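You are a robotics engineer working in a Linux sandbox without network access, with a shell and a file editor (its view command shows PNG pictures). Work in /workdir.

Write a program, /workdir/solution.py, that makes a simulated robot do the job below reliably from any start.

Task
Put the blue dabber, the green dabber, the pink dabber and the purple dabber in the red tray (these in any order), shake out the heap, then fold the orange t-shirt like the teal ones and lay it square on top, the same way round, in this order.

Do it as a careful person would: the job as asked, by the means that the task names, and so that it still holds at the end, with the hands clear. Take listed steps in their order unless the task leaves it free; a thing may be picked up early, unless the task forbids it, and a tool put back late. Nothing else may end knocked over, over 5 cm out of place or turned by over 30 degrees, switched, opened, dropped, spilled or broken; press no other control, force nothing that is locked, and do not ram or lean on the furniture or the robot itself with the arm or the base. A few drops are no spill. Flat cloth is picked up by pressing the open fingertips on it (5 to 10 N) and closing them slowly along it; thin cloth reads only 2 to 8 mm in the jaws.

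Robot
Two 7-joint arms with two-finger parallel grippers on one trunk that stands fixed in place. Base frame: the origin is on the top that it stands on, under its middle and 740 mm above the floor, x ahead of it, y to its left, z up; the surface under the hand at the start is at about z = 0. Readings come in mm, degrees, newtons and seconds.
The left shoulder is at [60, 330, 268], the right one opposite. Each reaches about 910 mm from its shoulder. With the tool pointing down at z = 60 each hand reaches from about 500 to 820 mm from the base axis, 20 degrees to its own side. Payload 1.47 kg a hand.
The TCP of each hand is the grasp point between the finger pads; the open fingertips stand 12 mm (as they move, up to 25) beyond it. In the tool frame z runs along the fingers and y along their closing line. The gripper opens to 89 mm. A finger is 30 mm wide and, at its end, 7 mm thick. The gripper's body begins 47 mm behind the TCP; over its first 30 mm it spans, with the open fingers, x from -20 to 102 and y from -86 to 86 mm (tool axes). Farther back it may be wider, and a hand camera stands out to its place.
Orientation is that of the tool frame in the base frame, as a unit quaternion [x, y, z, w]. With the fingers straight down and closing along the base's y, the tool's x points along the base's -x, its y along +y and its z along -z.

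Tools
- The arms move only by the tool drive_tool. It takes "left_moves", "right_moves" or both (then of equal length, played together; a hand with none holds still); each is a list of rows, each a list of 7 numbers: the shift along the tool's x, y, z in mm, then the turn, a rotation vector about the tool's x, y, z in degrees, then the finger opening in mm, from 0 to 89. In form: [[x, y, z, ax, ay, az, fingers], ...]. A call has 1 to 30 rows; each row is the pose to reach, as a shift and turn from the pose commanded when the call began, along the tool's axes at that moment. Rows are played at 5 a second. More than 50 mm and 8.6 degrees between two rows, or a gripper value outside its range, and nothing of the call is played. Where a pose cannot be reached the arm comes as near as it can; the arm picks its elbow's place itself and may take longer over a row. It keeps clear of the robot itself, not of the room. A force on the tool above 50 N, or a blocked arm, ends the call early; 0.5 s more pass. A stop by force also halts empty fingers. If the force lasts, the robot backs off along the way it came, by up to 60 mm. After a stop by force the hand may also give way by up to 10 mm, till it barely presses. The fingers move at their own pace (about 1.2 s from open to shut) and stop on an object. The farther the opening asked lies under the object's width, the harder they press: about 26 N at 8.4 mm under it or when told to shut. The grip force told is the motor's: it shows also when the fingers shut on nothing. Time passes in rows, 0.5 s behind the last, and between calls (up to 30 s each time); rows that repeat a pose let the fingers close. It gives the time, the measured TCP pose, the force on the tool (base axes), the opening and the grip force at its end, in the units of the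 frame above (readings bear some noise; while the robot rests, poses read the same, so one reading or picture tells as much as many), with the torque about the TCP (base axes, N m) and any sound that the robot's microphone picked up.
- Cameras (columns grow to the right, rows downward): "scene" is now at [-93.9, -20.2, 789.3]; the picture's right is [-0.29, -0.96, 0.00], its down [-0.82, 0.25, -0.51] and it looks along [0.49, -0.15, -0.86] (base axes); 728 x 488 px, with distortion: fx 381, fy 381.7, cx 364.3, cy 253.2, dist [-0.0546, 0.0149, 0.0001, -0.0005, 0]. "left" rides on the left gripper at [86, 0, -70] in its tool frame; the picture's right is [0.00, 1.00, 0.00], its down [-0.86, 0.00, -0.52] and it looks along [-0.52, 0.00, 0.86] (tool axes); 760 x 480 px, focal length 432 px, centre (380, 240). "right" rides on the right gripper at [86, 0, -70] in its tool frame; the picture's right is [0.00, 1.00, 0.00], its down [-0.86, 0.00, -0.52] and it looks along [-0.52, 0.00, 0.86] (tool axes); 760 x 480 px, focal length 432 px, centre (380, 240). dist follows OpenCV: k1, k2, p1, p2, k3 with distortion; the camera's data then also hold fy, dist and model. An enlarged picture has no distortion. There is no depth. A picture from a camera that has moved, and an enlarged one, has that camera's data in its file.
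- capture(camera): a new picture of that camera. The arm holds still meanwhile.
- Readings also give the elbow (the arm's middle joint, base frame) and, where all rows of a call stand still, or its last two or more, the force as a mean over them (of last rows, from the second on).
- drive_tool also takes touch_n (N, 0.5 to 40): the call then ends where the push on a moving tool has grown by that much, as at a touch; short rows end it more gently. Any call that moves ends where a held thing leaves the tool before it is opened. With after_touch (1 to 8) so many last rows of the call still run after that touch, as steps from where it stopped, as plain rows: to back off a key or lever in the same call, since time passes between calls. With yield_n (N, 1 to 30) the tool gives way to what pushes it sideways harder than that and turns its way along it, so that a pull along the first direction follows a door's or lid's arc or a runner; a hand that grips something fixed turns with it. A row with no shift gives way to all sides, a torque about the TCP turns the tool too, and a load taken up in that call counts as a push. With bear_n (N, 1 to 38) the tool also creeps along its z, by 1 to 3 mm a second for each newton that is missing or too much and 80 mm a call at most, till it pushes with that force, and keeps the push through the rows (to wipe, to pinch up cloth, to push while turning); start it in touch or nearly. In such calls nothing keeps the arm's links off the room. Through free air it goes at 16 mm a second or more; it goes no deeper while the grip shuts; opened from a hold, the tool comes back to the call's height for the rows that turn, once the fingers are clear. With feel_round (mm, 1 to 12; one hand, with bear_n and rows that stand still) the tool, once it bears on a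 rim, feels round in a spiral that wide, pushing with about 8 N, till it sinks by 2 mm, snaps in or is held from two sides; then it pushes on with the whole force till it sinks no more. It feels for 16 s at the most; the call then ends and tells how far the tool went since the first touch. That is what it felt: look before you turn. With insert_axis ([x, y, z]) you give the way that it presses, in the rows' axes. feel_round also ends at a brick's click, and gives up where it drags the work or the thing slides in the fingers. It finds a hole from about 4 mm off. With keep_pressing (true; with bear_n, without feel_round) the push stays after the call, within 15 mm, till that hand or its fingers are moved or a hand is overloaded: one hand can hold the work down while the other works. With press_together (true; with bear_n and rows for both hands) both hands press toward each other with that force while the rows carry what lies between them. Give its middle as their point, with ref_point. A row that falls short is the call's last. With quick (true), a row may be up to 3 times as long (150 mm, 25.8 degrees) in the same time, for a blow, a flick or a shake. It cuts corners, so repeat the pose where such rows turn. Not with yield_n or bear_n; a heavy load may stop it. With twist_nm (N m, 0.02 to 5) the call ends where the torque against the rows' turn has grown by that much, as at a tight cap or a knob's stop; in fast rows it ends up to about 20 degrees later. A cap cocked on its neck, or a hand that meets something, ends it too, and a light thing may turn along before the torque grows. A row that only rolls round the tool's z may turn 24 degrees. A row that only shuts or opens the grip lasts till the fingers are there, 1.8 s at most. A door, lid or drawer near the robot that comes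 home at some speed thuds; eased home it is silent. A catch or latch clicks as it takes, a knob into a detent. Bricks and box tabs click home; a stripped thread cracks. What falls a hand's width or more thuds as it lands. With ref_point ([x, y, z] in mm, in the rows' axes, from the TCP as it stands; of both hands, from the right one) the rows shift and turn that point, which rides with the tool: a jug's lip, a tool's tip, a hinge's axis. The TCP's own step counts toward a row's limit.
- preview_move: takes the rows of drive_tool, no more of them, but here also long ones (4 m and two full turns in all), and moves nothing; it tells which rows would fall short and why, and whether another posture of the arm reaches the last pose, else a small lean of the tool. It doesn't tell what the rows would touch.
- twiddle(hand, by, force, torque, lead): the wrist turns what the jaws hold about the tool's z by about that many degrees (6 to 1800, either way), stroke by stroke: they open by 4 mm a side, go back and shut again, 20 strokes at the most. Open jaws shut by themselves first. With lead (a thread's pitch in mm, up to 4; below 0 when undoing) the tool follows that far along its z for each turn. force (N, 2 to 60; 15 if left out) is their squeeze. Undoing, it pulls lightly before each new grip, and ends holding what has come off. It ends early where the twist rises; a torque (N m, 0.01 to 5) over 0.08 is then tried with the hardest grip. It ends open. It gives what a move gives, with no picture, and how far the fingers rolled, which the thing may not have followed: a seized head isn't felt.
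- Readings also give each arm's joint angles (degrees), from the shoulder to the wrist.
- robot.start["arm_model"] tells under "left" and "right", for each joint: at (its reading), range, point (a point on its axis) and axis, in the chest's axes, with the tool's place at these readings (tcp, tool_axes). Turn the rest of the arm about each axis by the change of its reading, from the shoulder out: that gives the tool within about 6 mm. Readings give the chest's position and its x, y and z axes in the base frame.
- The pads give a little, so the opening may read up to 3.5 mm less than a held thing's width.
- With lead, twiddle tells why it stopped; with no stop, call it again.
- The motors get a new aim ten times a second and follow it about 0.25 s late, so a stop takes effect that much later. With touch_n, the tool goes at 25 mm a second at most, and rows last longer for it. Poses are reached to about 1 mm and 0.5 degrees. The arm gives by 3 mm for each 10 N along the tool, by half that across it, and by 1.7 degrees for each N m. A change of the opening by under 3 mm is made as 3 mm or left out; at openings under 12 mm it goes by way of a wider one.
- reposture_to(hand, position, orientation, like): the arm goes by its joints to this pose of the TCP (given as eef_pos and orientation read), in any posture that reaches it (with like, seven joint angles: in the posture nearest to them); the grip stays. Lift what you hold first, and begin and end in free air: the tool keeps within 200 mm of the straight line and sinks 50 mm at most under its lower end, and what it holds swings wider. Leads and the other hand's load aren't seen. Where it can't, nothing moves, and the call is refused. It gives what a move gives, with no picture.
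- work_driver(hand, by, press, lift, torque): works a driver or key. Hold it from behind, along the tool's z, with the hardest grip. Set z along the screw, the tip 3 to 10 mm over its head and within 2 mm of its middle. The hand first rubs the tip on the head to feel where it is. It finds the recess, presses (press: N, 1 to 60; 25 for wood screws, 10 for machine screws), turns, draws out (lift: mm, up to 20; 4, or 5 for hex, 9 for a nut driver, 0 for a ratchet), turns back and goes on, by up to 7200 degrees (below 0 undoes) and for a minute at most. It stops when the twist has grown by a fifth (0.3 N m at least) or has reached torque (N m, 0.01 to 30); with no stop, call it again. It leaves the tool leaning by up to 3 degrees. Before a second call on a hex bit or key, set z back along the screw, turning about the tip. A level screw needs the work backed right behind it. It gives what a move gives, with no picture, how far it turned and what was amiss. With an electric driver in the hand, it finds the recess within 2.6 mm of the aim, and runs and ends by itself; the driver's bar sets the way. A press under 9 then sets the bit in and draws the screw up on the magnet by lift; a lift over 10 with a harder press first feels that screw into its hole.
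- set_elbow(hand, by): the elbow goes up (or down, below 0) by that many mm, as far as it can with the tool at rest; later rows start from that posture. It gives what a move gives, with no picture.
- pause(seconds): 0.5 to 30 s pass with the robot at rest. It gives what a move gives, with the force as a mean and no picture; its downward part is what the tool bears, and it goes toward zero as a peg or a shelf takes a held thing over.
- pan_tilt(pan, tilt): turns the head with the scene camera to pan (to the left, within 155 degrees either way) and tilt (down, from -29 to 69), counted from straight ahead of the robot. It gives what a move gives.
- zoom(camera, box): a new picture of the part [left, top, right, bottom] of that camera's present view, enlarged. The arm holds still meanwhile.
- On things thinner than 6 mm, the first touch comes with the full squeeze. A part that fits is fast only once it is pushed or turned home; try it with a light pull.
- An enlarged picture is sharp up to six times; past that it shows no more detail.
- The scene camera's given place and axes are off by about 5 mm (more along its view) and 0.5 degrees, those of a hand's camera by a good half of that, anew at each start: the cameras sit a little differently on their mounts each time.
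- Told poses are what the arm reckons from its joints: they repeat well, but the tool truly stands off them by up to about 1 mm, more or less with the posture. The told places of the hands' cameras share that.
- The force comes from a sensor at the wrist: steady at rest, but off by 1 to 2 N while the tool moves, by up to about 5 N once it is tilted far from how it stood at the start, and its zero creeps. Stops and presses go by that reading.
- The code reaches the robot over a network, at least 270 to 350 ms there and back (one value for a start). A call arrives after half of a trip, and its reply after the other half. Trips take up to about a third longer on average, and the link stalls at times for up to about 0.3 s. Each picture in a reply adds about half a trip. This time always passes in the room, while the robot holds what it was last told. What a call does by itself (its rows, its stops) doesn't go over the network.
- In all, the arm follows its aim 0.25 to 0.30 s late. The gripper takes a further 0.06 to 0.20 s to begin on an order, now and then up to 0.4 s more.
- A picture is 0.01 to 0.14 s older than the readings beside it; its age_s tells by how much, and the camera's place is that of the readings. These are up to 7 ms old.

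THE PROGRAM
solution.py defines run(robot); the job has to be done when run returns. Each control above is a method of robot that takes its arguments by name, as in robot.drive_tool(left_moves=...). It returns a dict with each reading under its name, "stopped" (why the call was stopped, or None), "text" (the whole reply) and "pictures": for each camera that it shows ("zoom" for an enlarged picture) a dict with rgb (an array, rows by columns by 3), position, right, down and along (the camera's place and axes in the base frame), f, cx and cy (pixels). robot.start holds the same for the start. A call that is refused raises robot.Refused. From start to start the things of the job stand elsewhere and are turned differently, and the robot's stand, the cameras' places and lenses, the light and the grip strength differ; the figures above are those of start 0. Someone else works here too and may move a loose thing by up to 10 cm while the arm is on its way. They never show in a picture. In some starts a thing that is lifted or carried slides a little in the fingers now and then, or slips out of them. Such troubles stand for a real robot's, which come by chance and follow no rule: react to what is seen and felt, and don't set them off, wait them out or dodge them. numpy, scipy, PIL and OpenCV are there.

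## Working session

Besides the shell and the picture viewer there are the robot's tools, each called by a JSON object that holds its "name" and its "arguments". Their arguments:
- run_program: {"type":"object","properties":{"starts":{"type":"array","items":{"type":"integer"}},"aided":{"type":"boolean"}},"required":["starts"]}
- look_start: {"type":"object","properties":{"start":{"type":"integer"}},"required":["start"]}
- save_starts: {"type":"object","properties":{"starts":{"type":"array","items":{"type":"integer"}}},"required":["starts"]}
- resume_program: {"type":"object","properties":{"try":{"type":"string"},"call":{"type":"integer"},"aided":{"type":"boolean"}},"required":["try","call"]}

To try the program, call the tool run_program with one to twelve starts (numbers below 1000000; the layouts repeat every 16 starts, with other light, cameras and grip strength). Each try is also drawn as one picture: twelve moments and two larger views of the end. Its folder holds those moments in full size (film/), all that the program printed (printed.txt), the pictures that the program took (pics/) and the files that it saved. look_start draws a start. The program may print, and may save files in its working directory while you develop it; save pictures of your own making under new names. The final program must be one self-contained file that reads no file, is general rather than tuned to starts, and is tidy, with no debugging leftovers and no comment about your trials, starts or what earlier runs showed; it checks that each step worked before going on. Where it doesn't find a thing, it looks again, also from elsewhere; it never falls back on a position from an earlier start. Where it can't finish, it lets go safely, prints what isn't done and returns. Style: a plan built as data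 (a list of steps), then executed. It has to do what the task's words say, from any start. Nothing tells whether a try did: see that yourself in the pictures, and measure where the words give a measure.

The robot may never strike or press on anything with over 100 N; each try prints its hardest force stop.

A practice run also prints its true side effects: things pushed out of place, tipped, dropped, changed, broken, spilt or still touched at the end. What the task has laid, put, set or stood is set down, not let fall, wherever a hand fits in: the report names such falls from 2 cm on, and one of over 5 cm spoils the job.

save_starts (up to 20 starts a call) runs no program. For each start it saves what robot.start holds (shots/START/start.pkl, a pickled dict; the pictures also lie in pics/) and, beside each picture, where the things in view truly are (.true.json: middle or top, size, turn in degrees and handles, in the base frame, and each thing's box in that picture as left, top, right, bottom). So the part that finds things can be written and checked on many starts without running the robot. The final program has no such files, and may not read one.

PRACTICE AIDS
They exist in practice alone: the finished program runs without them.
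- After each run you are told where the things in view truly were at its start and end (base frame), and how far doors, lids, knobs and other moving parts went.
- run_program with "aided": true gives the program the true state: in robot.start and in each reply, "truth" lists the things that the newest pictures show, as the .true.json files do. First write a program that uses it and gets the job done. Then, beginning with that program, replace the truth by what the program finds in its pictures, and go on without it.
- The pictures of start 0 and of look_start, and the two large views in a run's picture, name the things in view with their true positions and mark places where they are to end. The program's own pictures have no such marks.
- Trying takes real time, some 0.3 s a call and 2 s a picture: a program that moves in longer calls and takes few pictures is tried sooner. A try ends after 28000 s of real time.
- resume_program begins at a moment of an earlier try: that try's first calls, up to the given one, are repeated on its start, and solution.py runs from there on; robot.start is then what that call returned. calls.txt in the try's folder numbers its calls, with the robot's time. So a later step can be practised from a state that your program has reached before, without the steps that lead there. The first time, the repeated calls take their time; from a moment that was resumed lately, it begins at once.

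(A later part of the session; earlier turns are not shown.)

```bash
cd /workdir; cat src/3_eyes.py src/4_survey.py
```

```text
# ------------------------------------------------------------------------------------------- cameras

HEAD_TILT = 62.0
HUES = {"red": (-6, 11, 0.42), "green": (82, 140, 0.28), "teal": (143, 191, 0.27), "blue": (192, 228, 0.30),
        "purple": (-115, -42, 0.22), "pink": (-41, -3, 0.20)}      # lowest hue, highest hue, least saturation


def disc(radius):
    return cv2.getStructuringElement(cv2.MORPH_ELLIPSE, (2 * radius + 1, 2 * radius + 1))


def morph(mask, operation, radius):
    return cv2.morphologyEx(mask.astype(np.uint8), operation, disc(radius)) > 0


def blobs(mask, least=1):
    """The connected parts of a mask with at least that many pixels, the largest first."""
    labels, _ = ndimage.label(mask)
    areas = np.bincount(labels.ravel())[1:]
    return [labels == i + 1 for i in np.argsort(-areas)[:12] if areas[i] >= least]


class Colours:
    """Colour classes of an image."""

    def __init__(self, rgb):
        self.rgb = rgb
        hsv = cv2.cvtColor(cv2.GaussianBlur(rgb.astype(np.float32) / 255, (0, 0), 0.8), cv2.COLOR_RGB2HSV)
        self.hue, self.saturation, self.value = (hsv[..., 0] + 120) % 360 - 120, hsv[..., 1], hsv[..., 2]
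        self.glare = self.value > 0.975     # with its strongest channel cut off, a colour pales and shifts in hue

    def band(self, low, high, saturation):
        return (self.hue >= low) & (self.hue <= high) & (self.saturation >= saturation) & (self.value > 0.14)

    def usual(self, mask, *otherwise):
        """The median hue, saturation and value of a class; the given ones where too little of it shows."""
        if mask.sum() < 500:
            return otherwise
        return [np.median(channel[mask]) for channel in (self.hue, self.saturation, self.value)]

    def wood(self):
        return self.usual(self.band(23, 62, 0.15) & (self.saturation < 0.5) & (self.value > 0.4) & ~self.glare, 38, 0.35, 0.85)

    def orange(self):
        """Cloth and wood are near in hue, so the line is drawn between the two as this picture shows them.

        Both are more saturated in the shade. In glare their colours overlap, and the picture's edges decide.
        """
        wood_hue, wood_saturation, _ = self.wood()
        hue, saturation, value = self.usual(self.band(11, min(27, wood_hue - 8), wood_saturation + 0.12), 18, 0.65, 0.8)
        sure = self.band(max(9.5, hue - 10), hue + min(0.33 * (wood_hue - hue), 8),
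                         np.interp(self.value / value, (0.7, 1, 1.1), (0.56, 0.42, 0.36)))
        possible = sure | self.glare & self.band(hue, 45, 0.3)
        seeds = np.select([morph(sure, cv2.MORPH_ERODE, 4), ~possible], [1, 2]).astype(np.int32)
        flooded = cv2.watershed(cv2.GaussianBlur(self.rgb, (0, 0), 1.2), seeds) == 1
        return np.where(self.glare, flooded, sure)

    def named(self, colour):
        low, high, saturation = HUES[colour]
        if colour in ("red", "pink"):
            border = self.usual(self.band(-6, 11, 0.55), 3)[0] - 7
            low, high = (border, high) if colour == "red" else (low, border)
        if colour == "blue":
            low, saturation = np.where(self.glare, 177, low), np.where(self.glare, 0.17, saturation)
        return morph(self.band(low, high, saturation), cv2.MORPH_OPEN, 1)

    def print_yellow(self):
        return self.band(31, 62, 0.55)

    def print_blue(self):
        """In the shade the blue of the shirts' print is nearly grey."""
        return (self.rgb[..., 2] > 0.95 * self.rgb[..., :2].max(-1)) & (self.value > 0.2)

    def black(self):
        return (self.value < 0.42 * np.percentile(self.value, 75)) & ~self.band(*HUES["teal"])


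class View(Colours):
    """A picture with its camera; fix is a small turn (radians) and shift that correct the camera's place."""

    def __init__(self, picture, fix=(0.0,) * 6):
        super().__init__(picture["rgb"])
        self.picture = picture
        self.focal = np.array([picture["f"], picture.get("fy", picture["f"])])
        self.centre = np.array([picture["cx"], picture["cy"]]) - 0.5
        self.radial = np.asarray(picture.get("dist", (0, 0)))[:2]
        self.correct(fix)

    def correct(self, fix):
        self.position = np.asarray(self.picture["position"]) + fix[3:]
        self.axes = Rotation.from_rotvec(fix[:3]).apply([self.picture[key] for key in ("right", "down", "along")])

    def stretch(self, flat):
        square = np.minimum((flat ** 2).sum(-1, keepdims=True), 4)
        return 1 + self.radial[0] * square + self.radial[1] * square ** 2

    def pixels(self, points):
        seen = (np.asarray(points, float) - self.position) @ self.axes.T
        flat = seen[..., :2] / np.maximum(seen[..., 2:], 10)
        return self.centre + self.focal * flat * self.stretch(flat)

    def on_plane(self, pixels, z):
        """Where the rays of pixels meet the level z."""
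        flat = bent = (np.asarray(pixels, float) - self.centre) / self.focal
        for _ in range(4):
            flat = bent / self.stretch(flat)
        rays = at_height(flat, 1) @ self.axes
        return (self.position + rays * (z - self.position[2]) / np.minimum(rays[..., 2:], -1e-3))[..., :2]

    def middle(self, mask, z):
        return self.on_plane(np.argwhere(mask).mean(0)[::-1], z)

    def silhouette(self, parts):
        """The pixels covered by a body made of convex parts."""
        image = np.zeros(self.hue.shape, np.uint8)
        for points in parts:
            hull = cv2.convexHull(np.round(self.pixels(points) * 8).astype(np.int32))
            cv2.fillConvexPoly(image, hull, 1, shift=3)
        return image > 0


class Map(Colours):
    """A view laid out on the level z as seen from above, one pixel to the mm, between two corners."""

    def __init__(self, view, z, low, high):
        self.low, self.high, self.z, self.eye = low, np.round(high), z, view.position
        rows, columns = np.round(self.high - low).astype(int)
        grid = self.places(np.stack(np.mgrid[:rows, :columns], -1))
        source = view.pixels(at_height(grid, z)).astype(np.float32)
        super().__init__(cv2.remap(view.rgb, source[..., 0], source[..., 1], cv2.INTER_LINEAR))

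    def places(self, cells):
        return self.high - cells

    def points(self, mask):
        return self.places(np.argwhere(mask))

    def raised(self, points, z):
        """Where things that show at these points stand if they are on the level z instead."""
        return self.eye[:2] + (points - self.eye[:2]) * (self.eye[2] - z) / (self.eye[2] - self.z)

    def sample(self, image, points):
        cells = np.moveaxis(self.high - np.asarray(points, float), -1, 0)
        return ndimage.map_coordinates(image.astype(np.float32, copy=False), cells, order=1)

    def outline(self, mask):
        contours, _ = cv2.findContours(mask.astype(np.uint8), cv2.RETR_EXTERNAL, cv2.CHAIN_APPROX_NONE)
        return self.places(max(contours, key=len)[:, 0, ::-1])


class Eyes:
    def __init__(self, robot):
        self.robot = robot
        self.fix = np.zeros(6)
        self.pan = self.whole = None

    def hand(self, hand):
        return View(self.robot.capture(camera=hand)["pictures"][hand])

    def scene(self):
        self.whole = View(self.robot.capture(camera="scene")["pictures"]["scene"], self.fix)
        return self.whole

    def face(self, pan):
        if pan != self.pan:
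            self.robot.pan_tilt(pan=pan, tilt=HEAD_TILT)
            self.pan = pan
            self.scene()

    def zoom(self, low, high, z=0.0):
        """An enlarged scene picture of the rectangle between two corners."""
        corners = self.whole.pixels(at_height(list(product(*zip(low, high))), z))
        size = np.array(self.whole.hue.shape[::-1])
        half = size * min((np.ptp(corners, axis=0) / size).max(), 1) / 2
        middle = np.clip((corners.min(0) + corners.max(0)) / 2, half, size - half)
        box = [int(round(v)) for v in (*(middle - half), *(middle + half))]
        return View(self.robot.zoom(camera="scene", box=box)["pictures"]["zoom"], self.fix)

    def map(self, low, high, z):
        return Map(self.zoom(low, high, z), z, low, high)


def climb(score, start, steps, halvings=4):
    """A pattern search for the highest score near start; gives the values and their score."""
    values, steps = np.array(start, float), np.array(steps, float)
    best = score(values)
    for _ in range(halvings):
        for _ in range(40):
            before = best
            for step in (*np.diag(steps), *np.diag(-steps)):
                value = score(values + step)
                if value > best:
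                    values, best = values + step, value
            if best == before:
                break
        steps /= 2
    return values, best


def bounding_box(points, heading, trim=0.5, height=0.0):
    """The tightest box round points that is turned by at most 45 degrees from heading."""
    points = points[::max(1, len(points) // 6000)]

    def limits(angle):
        return np.percentile(Frame(np.zeros(2), angle).local(points), [trim, 100 - trim], axis=0)

    for spread, step in ((45, 3), (3, 0.25)):
        heading = min(heading + np.arange(-spread, spread, step), key=lambda a: np.ptp(limits(a), axis=0).prod())
    span = limits(heading)
    return Box(Frame(np.zeros(2), heading).world(span.mean(0)), heading, np.ptp(span, axis=0), height)


# -------------------------------------------------------------------------------------------- survey

TABLE_DEPTH = 850.0
FOLDED_SIZE = np.array([229.0, 189.0])
PILE_HEIGHT, PILE_TOP = 42.0, 33.0      # at its collar end, and at its print
PRINT_SLANT = 1.3                       # of the blue oval's outline against the shirt's edges
FOLD_BULGE = 8.0                        # a fold reaches this far beyond the edge that is seen from the near side


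class Job:
    """The robot and what has been found out so far."""

    def __init__(self, robot):
        self.arms, self.eyes = Arms(robot), Eyes(robot)
        self.far_edge = None
        self.tray = self.palette = self.pile = None
        self.stowed = {}        # colour: place of each dabber that is in the tray
        self.let_go_at = []     # where the hands last let go of the unfolded shirt
        self.heading = 0.0      # of the flat shirt, from its hem to its collar


def table_edge(view, axis, span, across):
    """Where the wood ends along a base axis, searched outward over span: the sharpest fall in yellowness."""
    along = np.arange(*span, np.sign(span[1] - span[0]) * 2.0)
    grid = np.stack(np.meshgrid(along, np.arange(*across, 5.0), indexing="ij"), -1)
    source = view.pixels(at_height(grid[..., ::1 - 2 * axis], 0)).astype(np.float32)
    rgb = cv2.remap(view.rgb, source[..., 0], source[..., 1], cv2.INTER_LINEAR, borderMode=cv2.BORDER_REPLICATE)
    yellowness = np.median(np.log((rgb[..., 1] + 5.0) / (rgb[..., 2] + 5.0)), axis=1)
    fall = -ndimage.gaussian_filter1d(yellowness, 3, order=1)
    if fall.max() < 0.008:
        raise Setback("the table's edge is not in view")
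    return along[np.argmax(fall)]


def survey_room(job):
    """Finds the table's far edge, and the walls that stand at its back and left edges."""
    job.arms.park()
    job.eyes.face(0)
    view = job.eyes.scene()
    job.far_edge = table_edge(view, 0, (400, 850), (-400, 400))
    job.arms.back_wall = job.far_edge - TABLE_DEPTH
    job.arms.side_wall = table_edge(view, 1, (560, 950), (job.far_edge - 300, job.far_edge - 20))


def calibrate_scene_camera(job):
    """Corrects the scene camera's place by where it sees the near edge of the shut fingertips."""
    arms, eyes = job.arms, job.eyes
    eyes.fix = np.zeros(6)
    sightings = []
    for x, y in ((280, 130), (job.far_edge - 150, 130), (job.far_edge - 100, 170), (240, 110)):
        if len(sightings) >= 4:
            break
        above = {hand: Pose([x, y * SIDE[hand]], HOVER + 25, 180) for hand in HANDS}
        arms.move(above, above, above, shift=70)
        for hand in HANDS:
            state = arms.measured(hand, 0)
            edge = state[:3] - tool_pose(state)[1].apply([FINGER_WIDTH / 2, 0, 0])
            view = eyes.zoom(edge[:2] - 60, edge[:2] + 60, edge[2])
            near = Map(view, edge[2], edge[:2] - 40, edge[:2] + 40)
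            for fingers in blobs(morph(near.black(), cv2.MORPH_OPEN, 1), 250)[:1]:
                points = near.points(fingers)
                end = points[points[:, 0] < points[:, 0].min() + 3]
                seen = [end[:, 0].min() - 0.5, (end[:, 1].min() + end[:, 1].max()) / 2, edge[2]]
                if 8 <= np.ptp(end[:, 1]) <= 16:
                    sightings.append((view, view.pixels(seen), edge))

    def misses(fix):
        for view, *_ in sightings:
            view.correct(fix)
        return np.concatenate([view.on_plane(pixel, edge[2]) - edge[:2] for view, pixel, edge in sightings])

    if len(sightings) < 3:
        raise Setback("the scene camera does not see the fingertips")
    usual = np.array([0.01, 0.01, 0.01, 5, 5, 7])
    found = least_squares(lambda v: np.r_[misses(v * usual), v], np.zeros(6), loss="soft_l1", f_scale=2).x * usual
    note("calibration", misses(np.zeros(6)), misses(found), found / usual)  #DEV
    if np.median(np.abs(misses(found))) > 3:
        raise Setback("the sightings of the fingertips disagree")
    eyes.fix = found
    survey_room(job)


def see_pile(job, middle):
    """The top shirt of the teal pile near a place, heading from collar to fold. Its print marks its middle line."""
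    top = job.eyes.map(middle - 190, middle + 190, PILE_TOP)
    shirts = blobs(ndimage.binary_fill_holes(top.named("teal")), 20000)
    bluer = top.band(top.usual(top.named("teal"), 170)[0] + 20, 235, 0.2) | top.named("blue")
    water = blobs(bluer & shirts[0], 600) if shirts else None
    if not water:
        return None
    centre, _, heading = cv2.fitEllipse(cv2.convexHull(top.points(water[0]).astype(np.float32)))
    points = top.points(shirts[0])
    if (centre - points.mean(0)) @ unit(heading) < 0:
        heading += 180
    frame = Frame(np.array(centre), wrap(heading - PRINT_SLANT))
    local = frame.local(points)
    fold = local[np.abs(local[:, 1]) < 50, 0].max() + FOLD_BULGE
    note("pile", frame.world([fold - FOLDED_SIZE[0] / 2, 0]), frame.heading, fold)  #DEV
    return Box(frame.world([fold - FOLDED_SIZE[0] / 2, 0]), frame.heading, FOLDED_SIZE, PILE_HEIGHT)


def pile_is_covered(job):
    top = job.eyes.map(job.pile.origin - 150, job.pile.origin + 150, PILE_TOP)
    return np.count_nonzero(job.pile.distance(top.points(top.orange())) < -15) > 1500


def pile_has_moved(job):
    """What hangs before the pile can only hide it, so it has moved if teal shows beside its place."""
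    pile = job.pile
    view = job.eyes.zoom(pile.origin - 230, pile.origin + 230, PILE_TOP)
    place = view.silhouette([np.vstack([at_height(pile.corners(12), z) for z in (0, PILE_HEIGHT)])])
    beside = np.count_nonzero(morph(view.named("teal") & ~place, cv2.MORPH_OPEN, 2)) / np.count_nonzero(place)
    note("beside", round(100 * beside, 2))  #DEV
    return beside > 0.01


def find_pile(job):
    """While the orange shirt lies on the pile, the pile is taken to be where it was seen before."""
    if job.pile and pile_is_covered(job):
        return
    for look in (lambda: job.eyes.zoom((100, -100), (job.far_edge, job.arms.side_wall)), job.eyes.scene,
                 lambda: job.eyes.hand("left")):
        view = look()
        for teal in blobs(view.named("teal"), 1500)[:2]:
            pile = see_pile(job, view.middle(teal, PILE_TOP))
            if pile:
                job.pile = pile
                return
    raise Setback("the teal pile is nowhere to be seen")


def find_palette(job):
    """The white palette, which the shirt has to stay clear of. Only a pale patch of its size counts."""
    table = job.eyes.map((200, -620), (job.far_edge - 12, -60), 6)
    for patch in blobs(morph(table.saturation < 0.5 * table.wood()[1], cv2.MORPH_OPEN, 4), 9000):
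        box = bounding_box(table.points(patch), 0)
        if 110 < box.size.min() and box.size.max() < 185 and box.origin[0] > 290:
            job.palette = box
    note("palette", job.palette)  #DEV


def survey_things(job):
    job.arms.park()
    job.eyes.face(0)
    seek_tray(job)
    find_palette(job)
    find_pile(job)
```

```bash
cd /workdir; cat src/5_dabbers.py src/6_cloth.py
```

```text
# ------------------------------------------------------------------------------------------- dabbers

DABBERS = ("blue", "green", "pink", "purple")
DABBER_PARTS = ((16.5, 0, 20), (7.5, 20, 43), (10.0, 43, 53))       # radius, from, to along its axis
TRAY_SIZE, TRAY_RIM, TRAY_FLOOR = np.array([140.0, 160.0]), 30.0, 4.0
KNOB_GRIP_Z, LYING_GRIP_Z = 33.0, 10.0
DABBER_LEAN = -14.0     # lets the hand set a dabber upright close to its own shoulder


@dataclass
class Dabber:
    xy: np.ndarray      # the middle of its wide foot
    lying: float = None  # the heading from foot to knob if it has fallen over


def dabber_body(xy, lying=None):
    ring = unit(np.arange(0, 360, 20)).T
    parts = [np.vstack([at_height(radius * ring, z) for z in ends]) for radius, *ends in DABBER_PARTS]
    if lying is None:
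        return [part + [*xy, TRAY_FLOOR] for part in parts]
    turn = Rotation.from_euler("yz", [95, lying], degrees=True)
    return [turn.apply(part - [0, 0, 10]) + [*xy, 19] for part in parts]


def overlap(a, b):
    return np.count_nonzero(a & b) / max(np.count_nonzero(a | b), 1)


def find_dabber(job, view, colour, close=False):
    """The dabber of that colour in a view, or None. From close by it also tells how a fallen one lies."""
    mask = morph(view.named(colour), cv2.MORPH_CLOSE, 3)
    cloth = view.named("teal") | view.orange()
    best, found = 0.35, None
    for blob in blobs(mask, 40)[:4]:
        start = view.middle(blob, 26)
        around = morph(blob, cv2.MORPH_DILATE, 6) & ~morph(blob, cv2.MORPH_DILATE, 3)
        if not 0 < start[0] < job.far_edge + 10 or (colour == "blue" and cloth[around].mean() > 0.5):
            continue
        xy, score = climb(lambda v: overlap(view.silhouette(dabber_body(v)), blob), start, [4, 4])
        options = [(score + 0.06, Dabber(xy))]
        if close and score < 0.8:
            for heading in range(0, 360, 60):
                v, fit = climb(lambda v: overlap(view.silhouette(dabber_body(v[:2], v[2])), blob),
                               [*(view.middle(blob, 18) - 9 * unit(heading)), heading], [4, 4, 16], 3)
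                options.append((fit, Dabber(v[:2], v[2])))
        note("dabber", colour, [(round(s, 2), d) for s, d in options])  #DEV
        for score, dabber in options:
            if score > best:
                best, found = score, dabber
    return found


def seek_dabber(job, colour):
    """Looks over the table with the scene camera, then from several places with the hands' cameras."""
    for low, high in (((100, -620), (job.far_edge, -100)), ((60, -450), (job.far_edge, 450))):
        dabber = find_dabber(job, job.eyes.zoom(low, high), colour)
        if dabber:
            return dabber
    for hand, direction in (("right", 0), ("right", -35), ("right", 40), ("left", -40), ("left", 0)):
        job.arms.park([other for other in HANDS if other != hand])
        job.arms.travel(hand, Pose(SHOULDER[hand] + 420 * unit(direction), 280, 180 + direction, lean=10))
        dabber = find_dabber(job, job.eyes.hand(hand), colour)
        if dabber:
            return dabber
    raise Setback(f"the {colour} dabber is nowhere to be seen")


def find_tray(view, expected=None):
    """Fits the tray to the red in a view; only bare wood counts against it, so it may be partly hidden."""
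    red = blobs(morph(view.named("red"), cv2.MORPH_OPEN, 2), 800)
    if not red:
        return None
    wood = view.band(20, 62, 0.7 * view.wood()[1]) & ~view.black()
    evidence = np.any(red, axis=0) * 1.0 - wood - 0.1

    def score(v):
        box = Box(v[:2], v[2], TRAY_SIZE)
        rim = (box.corners(-12)[:, None] + 12 * unit(np.arange(0, 360, 30)).T).reshape(-1, 2)
        return evidence[view.silhouette([np.vstack([at_height(rim, 2), at_height(rim, TRAY_RIM)])])].sum()

    starts = [[*view.middle(red[0], 15), heading] for heading in (-45, 0, 45, 90)]
    if expected:
        starts = [[*expected.origin, expected.heading], [*starts[0][:2], expected.heading]]
    v, _ = max((climb(score, start, [8, 8, 8]) for start in starts), key=lambda result: result[1])
    note("tray", v)  #DEV
    return Box(v[:2], v[2], TRAY_SIZE, TRAY_RIM)


def seek_tray(job):
    job.tray = (find_tray(job.eyes.zoom((100, -620), (job.far_edge, -100)))
                or find_tray(job.eyes.hand("right")) or find_tray(job.eyes.scene()))
    if not job.tray:
        raise Setback("the red tray is nowhere to be seen")


def free_slot(job, hand):
    """The free quarter of the tray that is nearest to the shoulder, or else the roomiest one."""
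    slots = job.tray.world(list(product((-30, 30), (-36, 36))))
    room = [min([norm(slot - xy) for xy in job.stowed.values()] + [48]) for slot in slots]
    return max(zip(slots, room), key=lambda s: 100 * s[1] - norm(s[0] - SHOULDER[hand]))[0]


def pick_dabber(job, hand, colour, dabber):
    """Takes the dabber by its knob, or by its foot if it lies. Gives the pose of the grip."""
    arms = job.arms
    for _ in range(4):
        if dabber.lying is None:
            grip = Pose(dabber.xy, KNOB_GRIP_Z, 180 + bearing(hand, dabber.xy), 46, DABBER_LEAN)
        else:
            yaw = dabber.lying + easiest_half_turns(hand, [(dabber.xy, dabber.lying)])
            grip = Pose(dabber.xy, LYING_GRIP_Z, yaw, 56, 0)
        while arm_triangle(hand, at_height(grip.xy, HOVER), grip.lean)[1] > 630:
            grip.lean += 1
        above = Pose(grip.xy, HOVER - 10, grip.yaw, grip.opening, grip.lean)
        if norm(arms.tip(hand) - at_height(above.xy, above.z)) < 20:
            break
        arms.travel(hand, above)
        dabber = find_dabber(job, job.eyes.hand(hand), colour, close=True)
        if not dabber:
            raise Setback(f"the {colour} dabber is no longer there")
    else:
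        raise Setback(f"the {colour} dabber does not stay in place")
    arms.move(*[{hand: above}] * (1 + int(abs(arms.width(hand) - grip.opening) / 15)))
    if arms.move({hand: Pose(grip.xy, 62, grip.yaw, grip.opening, grip.lean)}) or arms.move({hand: grip}, touch_n=5):
        raise Setback(f"the fingers met something beside the {colour} dabber")
    grip.opening = 8 if dabber.lying is None else 20
    arms.move({hand: grip})
    if arms.width(hand) < grip.opening + 4:
        raise Setback(f"the fingers missed the {colour} dabber")
    return grip


def stow_dabber(job, colour):
    arms = job.arms
    job.stowed.pop(colour, None)
    arms.park()
    seek_tray(job)
    dabber = seek_dabber(job, colour)
    if job.tray.distance(dabber.xy) < -12:
        job.stowed[colour] = dabber.xy
        return
    hand = min(HANDS, key=lambda hand: max(norm(xy - SHOULDER[hand]) for xy in (dabber.xy, job.tray.origin)))
    grip = pick_dabber(job, hand, colour, dabber)
    rolled, carry_z = roll(hand, grip.xy, grip.yaw), grip.z + 72

    def holding(xy, z, opening=grip.opening):
        needed = arms.least_lean(hand, at_height(xy, z))
        lean = min(needed, grip.lean) if needed <= 0 else needed
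        return {hand: Pose(xy, z, rolled + 180 + bearing(hand, xy), opening, lean)}

    way = [holding(grip.xy, carry_z)]
    for _ in range(3):
        slot = free_slot(job, hand)
        arms.move(*way, holding(slot, carry_z), shift=35)
        way, before = [], job.tray
        now = find_tray(job.eyes.hand(hand), before)
        if not now or norm(now.world(before.local(slot)) - slot) < 10:
            break
        job.tray, job.stowed = now, {name: now.world(before.local(xy)) for name, xy in job.stowed.items()}
    if arms.width(hand) < grip.opening + 3:
        raise Setback(f"the {colour} dabber slipped out of the fingers")
    arms.move(holding(slot, grip.z + 20), shift=30)
    arms.move(holding(slot, grip.z - 5), shift=2.5, touch_n=2.5)
    z, opening = arms.tip(hand)[2], arms.width(hand) + 18
    arms.move(holding(slot, z, opening))
    arms.move(holding(slot, 70, opening), holding(slot, HOVER, opening), shift=30)
    job.stowed[colour] = slot


def check_dabbers(job):
    """Looks at the tray again, and fetches any dabber that is not in it."""
    for _ in range(3):
        job.arms.park()
        seek_tray(job)
        view = job.eyes.zoom(job.tray.origin - 110, job.tray.origin + 110)
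        places = {colour: (find_dabber(job, view, colour) or seek_dabber(job, colour)).xy for colour in DABBERS}
        job.stowed = {colour: xy for colour, xy in places.items() if job.tray.distance(xy) < -12}
        if len(job.stowed) == len(DABBERS):
            return
        for colour in set(DABBERS) - set(job.stowed):
            stow_dabber(job, colour)
    raise Setback("not all dabbers are in the tray")


# ----------------------------------------------------------------------------- seeing and pinching cloth

CLOTH_Z = 4.0
SHIRT_LENGTH, SHIRT_WIDTH = 440.0, 316.0
STRIP_WIDTH = FOLDED_SIZE[1] - 17       # with both sides folded in; the last fold widens it a little


class Cloth:
    """The orange shirt as a map shows it."""

    def __init__(self, shown):
        self.map = shown
        tray = morph(morph(self.map.named("red"), cv2.MORPH_OPEN, 12), cv2.MORPH_DILATE, 4)
        self.orange = morph(self.map.orange() & ~tray, cv2.MORPH_OPEN, 2)
        printed = self.map.print_yellow() | self.map.named("blue")
        parts = blobs(morph(self.orange, cv2.MORPH_CLOSE, 3), 5000)
        if not parts:
            raise Setback("the orange t-shirt is not in view")
        hull = np.zeros(printed.shape, np.uint8)
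        cv2.fillConvexPoly(hull, cv2.convexHull(np.argwhere(parts[0])[:, ::-1].astype(np.int32)), 1)
        self.mask = blobs(ndimage.binary_fill_holes(morph(parts[0] | printed & (hull > 0), cv2.MORPH_CLOSE, 3)))[0]
        self.points, self.outline = self.map.points(self.mask), self.map.outline(self.mask)
        self.middle = self.points.mean(0)
        self.shows_print = np.count_nonzero(self.map.named("blue") & self.mask) > 400
        self.whole = not (self.mask[[0, -1]].any() or self.mask[:, [0, -1]].any())

    def covers(self, points):
        return self.map.sample(self.mask, points) > 0.5

    def edge(self, start, heading, breadth=10):
        """How far the cloth reaches from start along a heading, in the mean over a strip."""
        local = Frame(start, heading).local(self.points)
        reaches = [local[np.abs(local[:, 1] - across) < 1, 0].max(initial=0) for across in range(-breadth, breadth + 1, 2)]
        return float(np.median(reaches))

    def has_moved(self, eyes):
        """Arms in the way can only hide cloth, so it has moved if some shows where there was none."""
        now = eyes.map(self.map.low, self.map.high, self.map.z)
        fresh = now.orange() & ~now.black() & ~morph(self.mask | self.orange | self.map.named("red"), cv2.MORPH_DILATE, 6)
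        note("fresh", np.count_nonzero(morph(fresh, cv2.MORPH_OPEN, 3)))  #DEV
        return np.count_nonzero(morph(fresh, cv2.MORPH_OPEN, 3)) > 500


def see_shirt(job, z=CLOTH_Z):
    """Looks at the middle of the table, then at all of it, then to either side."""
    job.arms.park()
    middle, table = ((30, -340), (job.far_edge + 30, 340)), ((-100, -750), (job.far_edge + 80, job.arms.side_wall))
    for pan, window in ((0, middle), (0, table), (-40, table), (40, table)):
        job.eyes.face(pan)
        with suppress(Setback):
            cloth = Cloth(job.eyes.map(*window, z))
            if cloth.whole or window is table:
                return cloth
    raise Setback("the orange t-shirt is nowhere to be seen")


def clearance(job, points):
    """How far points are from the things that stand round the shirt."""
    return np.min([box.distance(points) - margin for box, margin in
                   ((job.pile, 8), (job.tray, 0), (job.palette, -5)) if box], axis=0)


@dataclass
class Grip:
    """The inner finger stands on the cloth at xy; the other closes on it from the heading outward.

    Heights count from the floor that the cloth lies on. dip tips the outer finger down.
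    """
    xy: np.ndarray
    outward: float
    yaw: float
    opening: int = 40
    floor: float = 0.0
    dip: float = 0.0

    def pose(self, z, opening):
        outward = unit(self.outward)
        return Pose(self.xy + outward * max(opening, 5) / 2, self.floor + z, self.yaw, opening, tilt=-self.dip * outward)

    def room(self, job):
        footprint = list(product(np.linspace(-14, self.opening + 14, 4), (-20, 0, 20)))
        return clearance(job, Frame(self.xy, self.outward).world(footprint)).min()

    def make_room(self, job, heading, limit):
        """Shifts the grip along a heading till the open fingers are clear of other things; tells whether they are."""
        for _ in range(0, int(limit), 2):
            if self.room(job) > 3:
                return True
            self.xy = self.xy + 2 * unit(heading)
        return False


def holding(arms):
    return [hand for hand in HANDS if arms.width(hand) > arms.aim[hand][6] + 1.2]


def check_hold(arms, hands=HANDS):
    if set(hands) - set(holding(arms)):
        raise Setback("the fingers do not hold the cloth")


def pinch(job, cloth, grips, z=6, force=7, hover=HOVER, thickness=2.2):
    """Presses the open fingertips on the cloth and closes them slowly along it; a hand that misses bites deeper."""
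    arms = job.arms

    def poses(height, shut=0.0):
        return {hand: grip.pose(height, grip.opening * (1 - shut)) for hand, grip in grips.items()}

    for hand, pose in poses(hover).items():
        arms.travel(hand, pose)
    if cloth.has_moved(job.eyes):
        raise Setback("the shirt has been moved")
    arms.move(poses(hover), poses(hover), poses(z + 55), shift=35)
    for attempt in range(3):
        if attempt:
            arms.move(poses(z + 4), poses(z + 4), poses(z + 4), poses(z + 25))
            for grip in grips.values():
                grip.xy = grip.xy - 8 * unit(grip.outward)
            arms.move(poses(z + 25))
        level = z
        if arms.move(poses(z), touch_n=10):
            level = max(arms.tip(hand)[2] - grip.floor for hand, grip in grips.items())
            if level > z + 14:
                raise Setback("the fingers met something above the cloth")
        arms.move(*[poses(level, shut) for shut in (0, 0, 0, 0.17, 0.35, 0.52, 0.7, 1)], bear_n=min(force + 2 * attempt, 10))
        grips = {hand: grip for hand, grip in grips.items() if arms.width(hand) < thickness}
        if not grips:
            return
    raise Setback("the fingers do not get hold of the cloth")
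```

```bash
cd /workdir; cat src/7_shake.py
```

```text
# --------------------------------------------------------------------------------------- shaking out

ROUNDS = 10
SHAKE_X = 330.0
HEM_BITE, HEM_INSET = 20.0, 22.0
HALF_SHIRT = np.array([      # its outline from the hem up: along, across, room wanted
    (0, 158, 25), (50, 158, 35), (100, 158, 22), (140, 158, 22), (180, 158, 22), (220, 158, 22), (255, 165, 22),
    (255, 200, 25), (295, 218, 25), (332, 235, 35), (360, 195, 20), (400, 140, 20), (SHIRT_LENGTH, 55, 20)])
FLAT_SHIRT = np.vstack([HALF_SHIRT, HALF_SHIRT * [1, -1, 1]])


class Pair:
    """Both hands holding the shirt side by side; the left hand is to the left of the heading.

    With jaws 0 they close along the line between the hands, with 90 across it.
    """

    def __init__(self, arms, points, later, jaws):
        self.arms = arms
        self.middle = (points["left"] + points["right"]) / 2
        self.heading = wrap(heading_of(points["left"] - points["right"]) - 90)
        self.span = norm(points["left"] - points["right"])
        self.turns = {}
        for hand in HANDS:
            stations = [(self.place(hand, middle, heading), heading + jaws)
                        for middle, heading in [(self.middle, self.heading), *later]]
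            self.turns[hand] = jaws + easiest_half_turns(hand, stations)

    def place(self, hand, middle, heading):
        return middle + SIDE[hand] * self.span / 2 * unit(heading + 90)

    def strain(self, middle, heading):
        return max(abs(roll(hand, self.place(hand, middle, heading), heading + self.turns[hand])) for hand in HANDS)

    def at(self, middle, heading, z):
        return {hand: Pose(self.place(hand, middle, heading), z, heading + self.turns[hand]) for hand in HANDS}

    def swing(self, first, last):
        """Waypoints from one (middle, heading, z) to another along which the hands keep their distance."""
        count = 1 + int(abs(last[1] - first[1]) / 15)
        return [self.at(*(a + (b - a) * k / count for a, b in zip(first, last))) for k in range(1, count + 1)]

    def carry(self, *waypoints, **options):
        self.arms.move(*waypoints, **options)
        check_hold(self.arms)

    def stretch(self, middle, z, widest, force, slack):
        """Parts the hands till the cloth pulls, then eases off."""
        self.arms.raise_elbows()
        self.span = widest
        self.carry(self.at(middle, 0, z), touch_n=force)
        self.span = norm((self.arms.tip("left") - self.arms.tip("right"))[:2]) - slack
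        note("span", self.span + slack)  #DEV

    def shake(self, middle, z, rise):
        self.carry(*[self.at(middle, 0, z + rise * up) for up in (0, 1, 0, 1, 0, 0, 0)], shift=110)

    def release(self, heading, stroke):
        """Opens, and strokes the edge that was held out along the heading."""
        tips = {hand: self.arms.tip(hand) for hand in HANDS}

        def poses(further, rise):
            return {hand: self.arms.pose(hand, xy=tip[:2] + further * unit(heading), z=tip[2] + rise, opening=22)
                    for hand, tip in tips.items()}

        self.arms.move(*[poses(4, 0)] * 3)
        self.arms.move(poses(4 + stroke, 0), poses(8 + stroke, 60), shift=12)


class Hanging:
    """The shirt hanging from the height z: its outline as (drop, across), and which side it shows the robot."""

    def __init__(self, view, middle, z):
        drop, across = np.mgrid[0:z - 15:2, -300:301:2]
        source = view.pixels(np.stack([middle[0] + 0 * drop, middle[1] + across, z - drop], -1)).astype(np.float32)

        def upright(mask):
            sheet = cv2.remap(mask.astype(np.uint8), source[..., 0], source[..., 1], cv2.INTER_NEAREST)
            return morph(sheet, cv2.MORPH_OPEN, 1)

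        parts = blobs(morph(upright(view.orange() & ~view.black()), cv2.MORPH_CLOSE, 2), 2000)
        if not parts:
            raise Setback("the shirt does not hang from the hands")
        cloth = parts[0]
        within = (np.maximum.accumulate(cloth, 1) & np.maximum.accumulate(cloth[:, ::-1], 1)[:, ::-1]
                  & np.maximum.accumulate(cloth[::-1], 0)[::-1])
        printed = (upright(view.print_blue()) & (drop > 15) | upright(view.print_yellow()) & (drop > 70)) & within
        self.shows_front = np.count_nonzero(printed) > 70
        self.outline = cv2.convexHull(np.stack([drop[cloth], across[cloth]], -1).astype(np.float32))[:, 0]
        self.outline = cv2.approxPolyDP(self.outline, 12, True)[:, 0].astype(float)
        note("print", np.count_nonzero(printed), self.outline.tolist())  #DEV


def roomiest_place(job, shape, wish, headings):
    """A frame near the wished place in which a shape has the most room.

    shape lists (along, across, room wanted); headings gives a cost for each heading that may be used.
    """
    shape = np.asarray(shape, float)
    origins = wish + np.array(list(product(range(-60, 61, 10), range(-120, 121, 5))), float)
    options = []
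    for heading, cost in headings.items():
        points = origins[:, None] + Frame(np.zeros(2), heading).world(shape[:, :2])
        cramped = [(shape[:, 2] - clearance(job, points)) * shape[:, 2] / 30,
                   3 * (points[..., 0] - job.far_edge + 22), 2 * (85 - points[..., 0]),
                   *[2 * (185 - np.linalg.norm(points - SHOULDER[hand], axis=-1)) for hand in HANDS]]
        costs = cost + (np.maximum(cramped, 0) ** 2).sum((0, 2)) + (origins - wish) ** 2 @ [0.1, 0.03]
        options.append((costs.min(), Frame(origins[np.argmin(costs)], heading)))
    note("place", min(options, key=lambda option: option[0]))  #DEV
    return min(options, key=lambda option: option[0])[1]


def free_middle(job):
    """The middle of the lane between the things to the left and to the right."""
    lanes = np.stack(np.meshgrid(np.arange(200, job.far_edge - 50, 20), np.arange(-80, 81, 5.0)), -1)
    return np.array([SHAKE_X, lanes[np.argmax(clearance(job, lanes).min(1)), 0, 1]])


def lay_front_up(job, pair, hanging, middle, z, sideways):
    """Draws the hanging shirt over the table while lowering it, so that it comes to lie on its back.

    Laid sideways, it can be taken up again with the hands changed over, which turns it round.
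    """
    behind, mirror = (180, -1) if hanging.shows_front else (0, 1)
    half = min(hanging.outline[:, 0].max(), 300 if sideways else 380) / 2
    span = min(pair.span, 340)
    shape = [(along - half, side * span / 2, room) for side in (1, -1) for along, room in ((0, 55), (50, 45))]
    shape += [(min(drop - half, half), mirror * across, 35) for drop, across in hanging.outline if drop > 110]
    headings = {heading + turn + behind: cost + 4 * turn ** 2 + 3 * max(pair.strain(middle, heading + turn) - 125, 0) ** 2
                for heading, cost in (((90, 0), (-98, 2000)) if sideways else ((0, 0),)) for turn in range(-12, 13, 4)}
    place = roomiest_place(job, shape, middle, headings)
    heading = place.heading - behind

    def drawn(share, height):
        return pair.at(place.world([half * (1 - 2 * share), 0]), heading, height)

    top = max(2 * half - 5, 200)
    pair.carry(*pair.swing((middle, 0, z), (place.origin, heading, z)), within=40)
    job.arms.raise_elbows()
    way = [drawn(0, top + 80), drawn(0, top), drawn(0.3, 0.72 * top)]
    pair.span = span
    pair.carry(*way, drawn(0.6, 0.44 * top), drawn(0.9, 68), drawn(1, 14))
    job.let_go_at = [job.arms.tip(hand)[:2] for hand in HANDS]
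    return place.heading + 180


def far_corners(job, cloth):
    """The two corners that lie farthest apart, above all sideways, but not the two that were held last."""
    on_table = (clearance(job, cloth.points) > 25) & (cloth.points[:, 0] < job.far_edge - 15)
    raised = cloth.map.raised(cloth.points, PILE_HEIGHT + 10)
    free = np.vstack([cloth.points[on_table & (job.pile.distance(raised) > 45)], raised[job.pile.distance(raised) < -10]])
    if len(free) < 3000:
        raise Setback("the shirt lies on other things")
    corners = cv2.convexHull(free.astype(np.float32))[:, 0].astype(float)

    def merit(two):
        again = all(any(norm(corner - xy) < 80 for xy in job.let_go_at) for corner in two)
        return norm((two[0] - two[1]) * [0.7, 1]) * (0.5 if again else 1)

    return dict(zip(HANDS, sorted(max(combinations(corners, 2), key=merit), key=lambda corner: -corner[1])))


def spread_by_corners(job, cloth):
    """Lifts the shirt by two far corners, stretches and shakes it, and lays it down again."""
    corners = far_corners(job, cloth)
    points = {hand: xy + 32 * unit(heading_of(cloth.middle - xy)) for hand, xy in corners.items()}
    draw("corners", cloth.map, cloth.mask, dots=points.values())  #DEV
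    middle, z = free_middle(job), 445
    pair = Pair(job.arms, points, [(middle, 0), (middle, 90)], jaws=0)
    grips = {hand: Grip(xy, pair.heading + 90 * SIDE[hand], pair.heading + pair.turns[hand], 44) for hand, xy in points.items()}
    for hand, grip in grips.items():
        if job.pile.distance(corners[hand]) < 0:
            inside = job.pile.size / 2 - 25
            grip.xy, grip.floor = job.pile.world(np.clip(job.pile.local(grip.xy), -inside, inside)), PILE_HEIGHT
        elif not grip.make_room(job, heading_of(cloth.middle - grip.xy), 90):
            raise Setback("there is no room for the fingers")
    pinch(job, cloth, grips, z=9, hover=HOVER + 30, thickness=1.5)
    pair.span = norm(grips["left"].xy - grips["right"].xy)
    lifted = ((grips["left"].xy + grips["right"].xy) / 2, pair.heading, 175)
    pair.carry(pair.at(*lifted), *pair.swing(lifted, (middle, 0, z)))
    pair.stretch(middle, z, 560, 3, 20)
    pair.shake(middle, z, 90)
    hanging = Hanging(job.eyes.scene(), middle, z)
    pair.release(lay_front_up(job, pair, hanging, middle, z, sideways=hanging.shows_front and pair.span < 435), 0)


def find_hem(cloth):
    """The two ends of the straight edge that has a seam running just inside it, or None."""
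    shade = np.log(cloth.map.rgb[..., 1] + 10.0)
    outline = cv2.approxPolyDP(cloth.outline.astype(np.float32), 3, True)[:, 0].astype(float)
    best, hem = 0.0, None
    for a, b in combinations(outline, 2):
        length = norm(b - a)
        if not 0.7 * SHIRT_WIDTH < length < 1.08 * SHIRT_WIDTH:
            continue
        if Frame(a, heading_of(b - a)).local(cloth.middle)[1] < 0:
            a, b = b, a
        cells = np.stack(np.meshgrid(np.arange(8, length - 8, 2), np.arange(-24, 60), indexing="ij"), -1)
        grid = Frame(a, heading_of(b - a)).world(cells)
        border = np.argmax(cloth.covers(grid), axis=1)
        level = (border > 0) & (border < 48) & (np.abs(np.gradient(ndimage.uniform_filter1d(border * 1.0, 5))) < 1)
        if level.mean() < 0.7:
            continue
        inward = np.minimum(border, 48)[:, None] + np.arange(32)
        strip = ndimage.uniform_filter(np.take_along_axis(cloth.map.sample(shade, grid), inward, 1), (7, 2))
        dip = (np.minimum(strip[:, :-8], strip[:, 8:]) - strip[:, 4:-4])[:, 4:20].max(1)
        seam = (dip > 0.05) & level
        score = 2 * (np.count_nonzero(seam) - np.count_nonzero(~level)) + 0.2 * length
        if seam.mean() > 0.65 and score > best:
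            best, hem = score, (a, b)
    return hem


def hem_grips(job, cloth):
    """A grip near either end of the hem, or None if it does not lie open with room for both hands."""
    hem = find_hem(cloth) if len(cloth.points) > 55000 else None
    if not hem or clearance(job, hem).min() < -10:
        return None
    edge = Frame((hem[0] + hem[1]) / 2, heading_of(hem[1] - hem[0]) + 90)
    ends = []
    for side in (1, -1):
        across = side * (min(cloth.edge(edge.world([32, 0]), edge.heading + 90 * side, 4), 0.53 * SHIRT_WIDTH) - HEM_INSET)
        along = 40 + HEM_BITE - cloth.edge(edge.world([40, across]), edge.heading + 180, 6)
        ends.append(Grip(edge.world([along, across]), edge.heading + 180, 0))
        if not ends[-1].make_room(job, edge.heading - 90 * side, 50):
            return None
    return ends if norm(ends[0].xy - ends[1].xy) > 228 else None


def lay_by_hem(job, cloth, ends):
    """Lifts the shirt by the hem, shakes it, and lays it flat on its front if it hangs the right way round."""
    inward = ends[0].outward + 180
    heading = wrap(inward + 180 * cloth.shows_print)
    heading += 180 * (abs(heading) > 112)
    grips = dict(zip(HANDS, sorted(ends, key=lambda grip: -grip.xy @ unit(heading + 90))))
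    draw("hem", cloth.map, cloth.mask, dots=[grip.xy for grip in grips.values()])  #DEV

    place = roomiest_place(job, FLAT_SHIRT, [140, 0], {turn: 3 * turn ** 2 for turn in range(-15, 16, 3)})
    middle, z = free_middle(job), 525
    near, far = place.world([HEM_BITE, 0]), place.world([SHIRT_LENGTH, 0])
    pair = Pair(job.arms, {hand: grip.xy for hand, grip in grips.items()}, [(middle, 0), (near, place.heading)], jaws=90)
    note("heading", pair.heading, pair.span)  #DEV
    for hand, grip in grips.items():
        grip.yaw = pair.heading + pair.turns[hand]
    pinch(job, cloth, grips, z=7)
    pair.span -= 8
    pair.carry(pair.at(pair.middle + 40 * unit(inward), pair.heading, 125), pair.at(middle, pair.heading, z),
               *pair.swing((middle, pair.heading, z), (middle, 0, z)))
    pair.stretch(middle, z, SHIRT_WIDTH - 16, 2, 16)
    pair.shake(middle, z, 55)
    hanging = Hanging(job.eyes.scene(), middle, z)
    if hanging.shows_front:
        pair.carry(pair.at(far, place.heading, z - 20), pair.at(far, place.heading, 375), pair.at(near, place.heading, 11))
        pair.release(place.heading + 180, 40)
        job.heading = place.heading
    else:
        pair.release(lay_front_up(job, pair, hanging, middle, z, sideways=True), 25)


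def flat_shirt(cloth, heading, folded=()):
    """The frame (middle of the hem, heading to the collar) of the shirt, if it lies flat on its front.

    folded names the sides (1 left, -1 right) that should be folded in. Gives None if it does not lie like that.
    """
    reach = np.array([(STRIP_WIDTH if side in folded else SHIRT_WIDTH) / 2 for side in (1, -1)])
    if len(cloth.points) < 0.8 * SHIRT_LENGTH * reach.sum() or cloth.shows_print:
        return None
    frame, stations = Frame(cloth.middle, heading), np.arange(50, 400 if len(folded) == 2 else 240, 20)
    for _ in range(3):
        hem = [cloth.edge(frame.world([60, across]), frame.heading + 180) for across in reach * [0.65, -0.65]]
        frame = Frame(frame.world([60 - np.mean(hem), 0]), frame.heading)
        left, right = (ndimage.median_filter([cloth.edge(frame.world([along, 0]), frame.heading + turn, 2)
                                              for along in stations], 5) for turn in (90, -90))
        slope, offset = np.polyfit(stations, (left - reach[0] - right + reach[1]) / 2, 1)
        frame = Frame(frame.world([0, offset]), frame.heading + np.degrees(np.arctan(slope)))
    shoulders = [(across, drop) for across, drop in ((-105, 32), (-55, 6), (0, 14), (55, 6), (105, 32))
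                 if -reach[1] < across < reach[0]]
    top = [100 + cloth.edge(frame.world([100, across]), frame.heading) - SHIRT_LENGTH + drop for across, drop in shoulders]
    beyond = [np.percentile(side * frame.local(cloth.points)[:, 1], 99.9) - STRIP_WIDTH / 2 for side in folded]
    note("flat?", frame.origin, round(frame.heading, 1), "hem", round(hem[0] - hem[1]), "widths", (left + right)[::3], "top", np.array(top), "beyond", np.array(beyond))  #DEV
    is_flat = (np.abs(left + right - reach.sum()).max() < (20 if folded else 28) and abs(hem[0] - hem[1]) < 22
               and np.abs(top).max() < 24 and max(beyond, default=0) < 17 and abs(frame.heading) < 25)
    return frame if is_flat else None


def shake_out(job):
    """Shakes the shirt out, whatever its state, till it lies open and flat on its front."""
    for shaken in range(ROUNDS):
        survey_things(job)
        cloth = see_shirt(job)
        if shaken and flat_shirt(cloth, job.heading):
            return
        if shaken == ROUNDS - 1: draw("last", cloth.map, cloth.mask); break  #DEV
        ends = hem_grips(job, cloth)
        if ends:
            lay_by_hem(job, cloth, ends)
        else:
            spread_by_corners(job, cloth)
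    raise Setback("the shirt does not come to lie flat")
```

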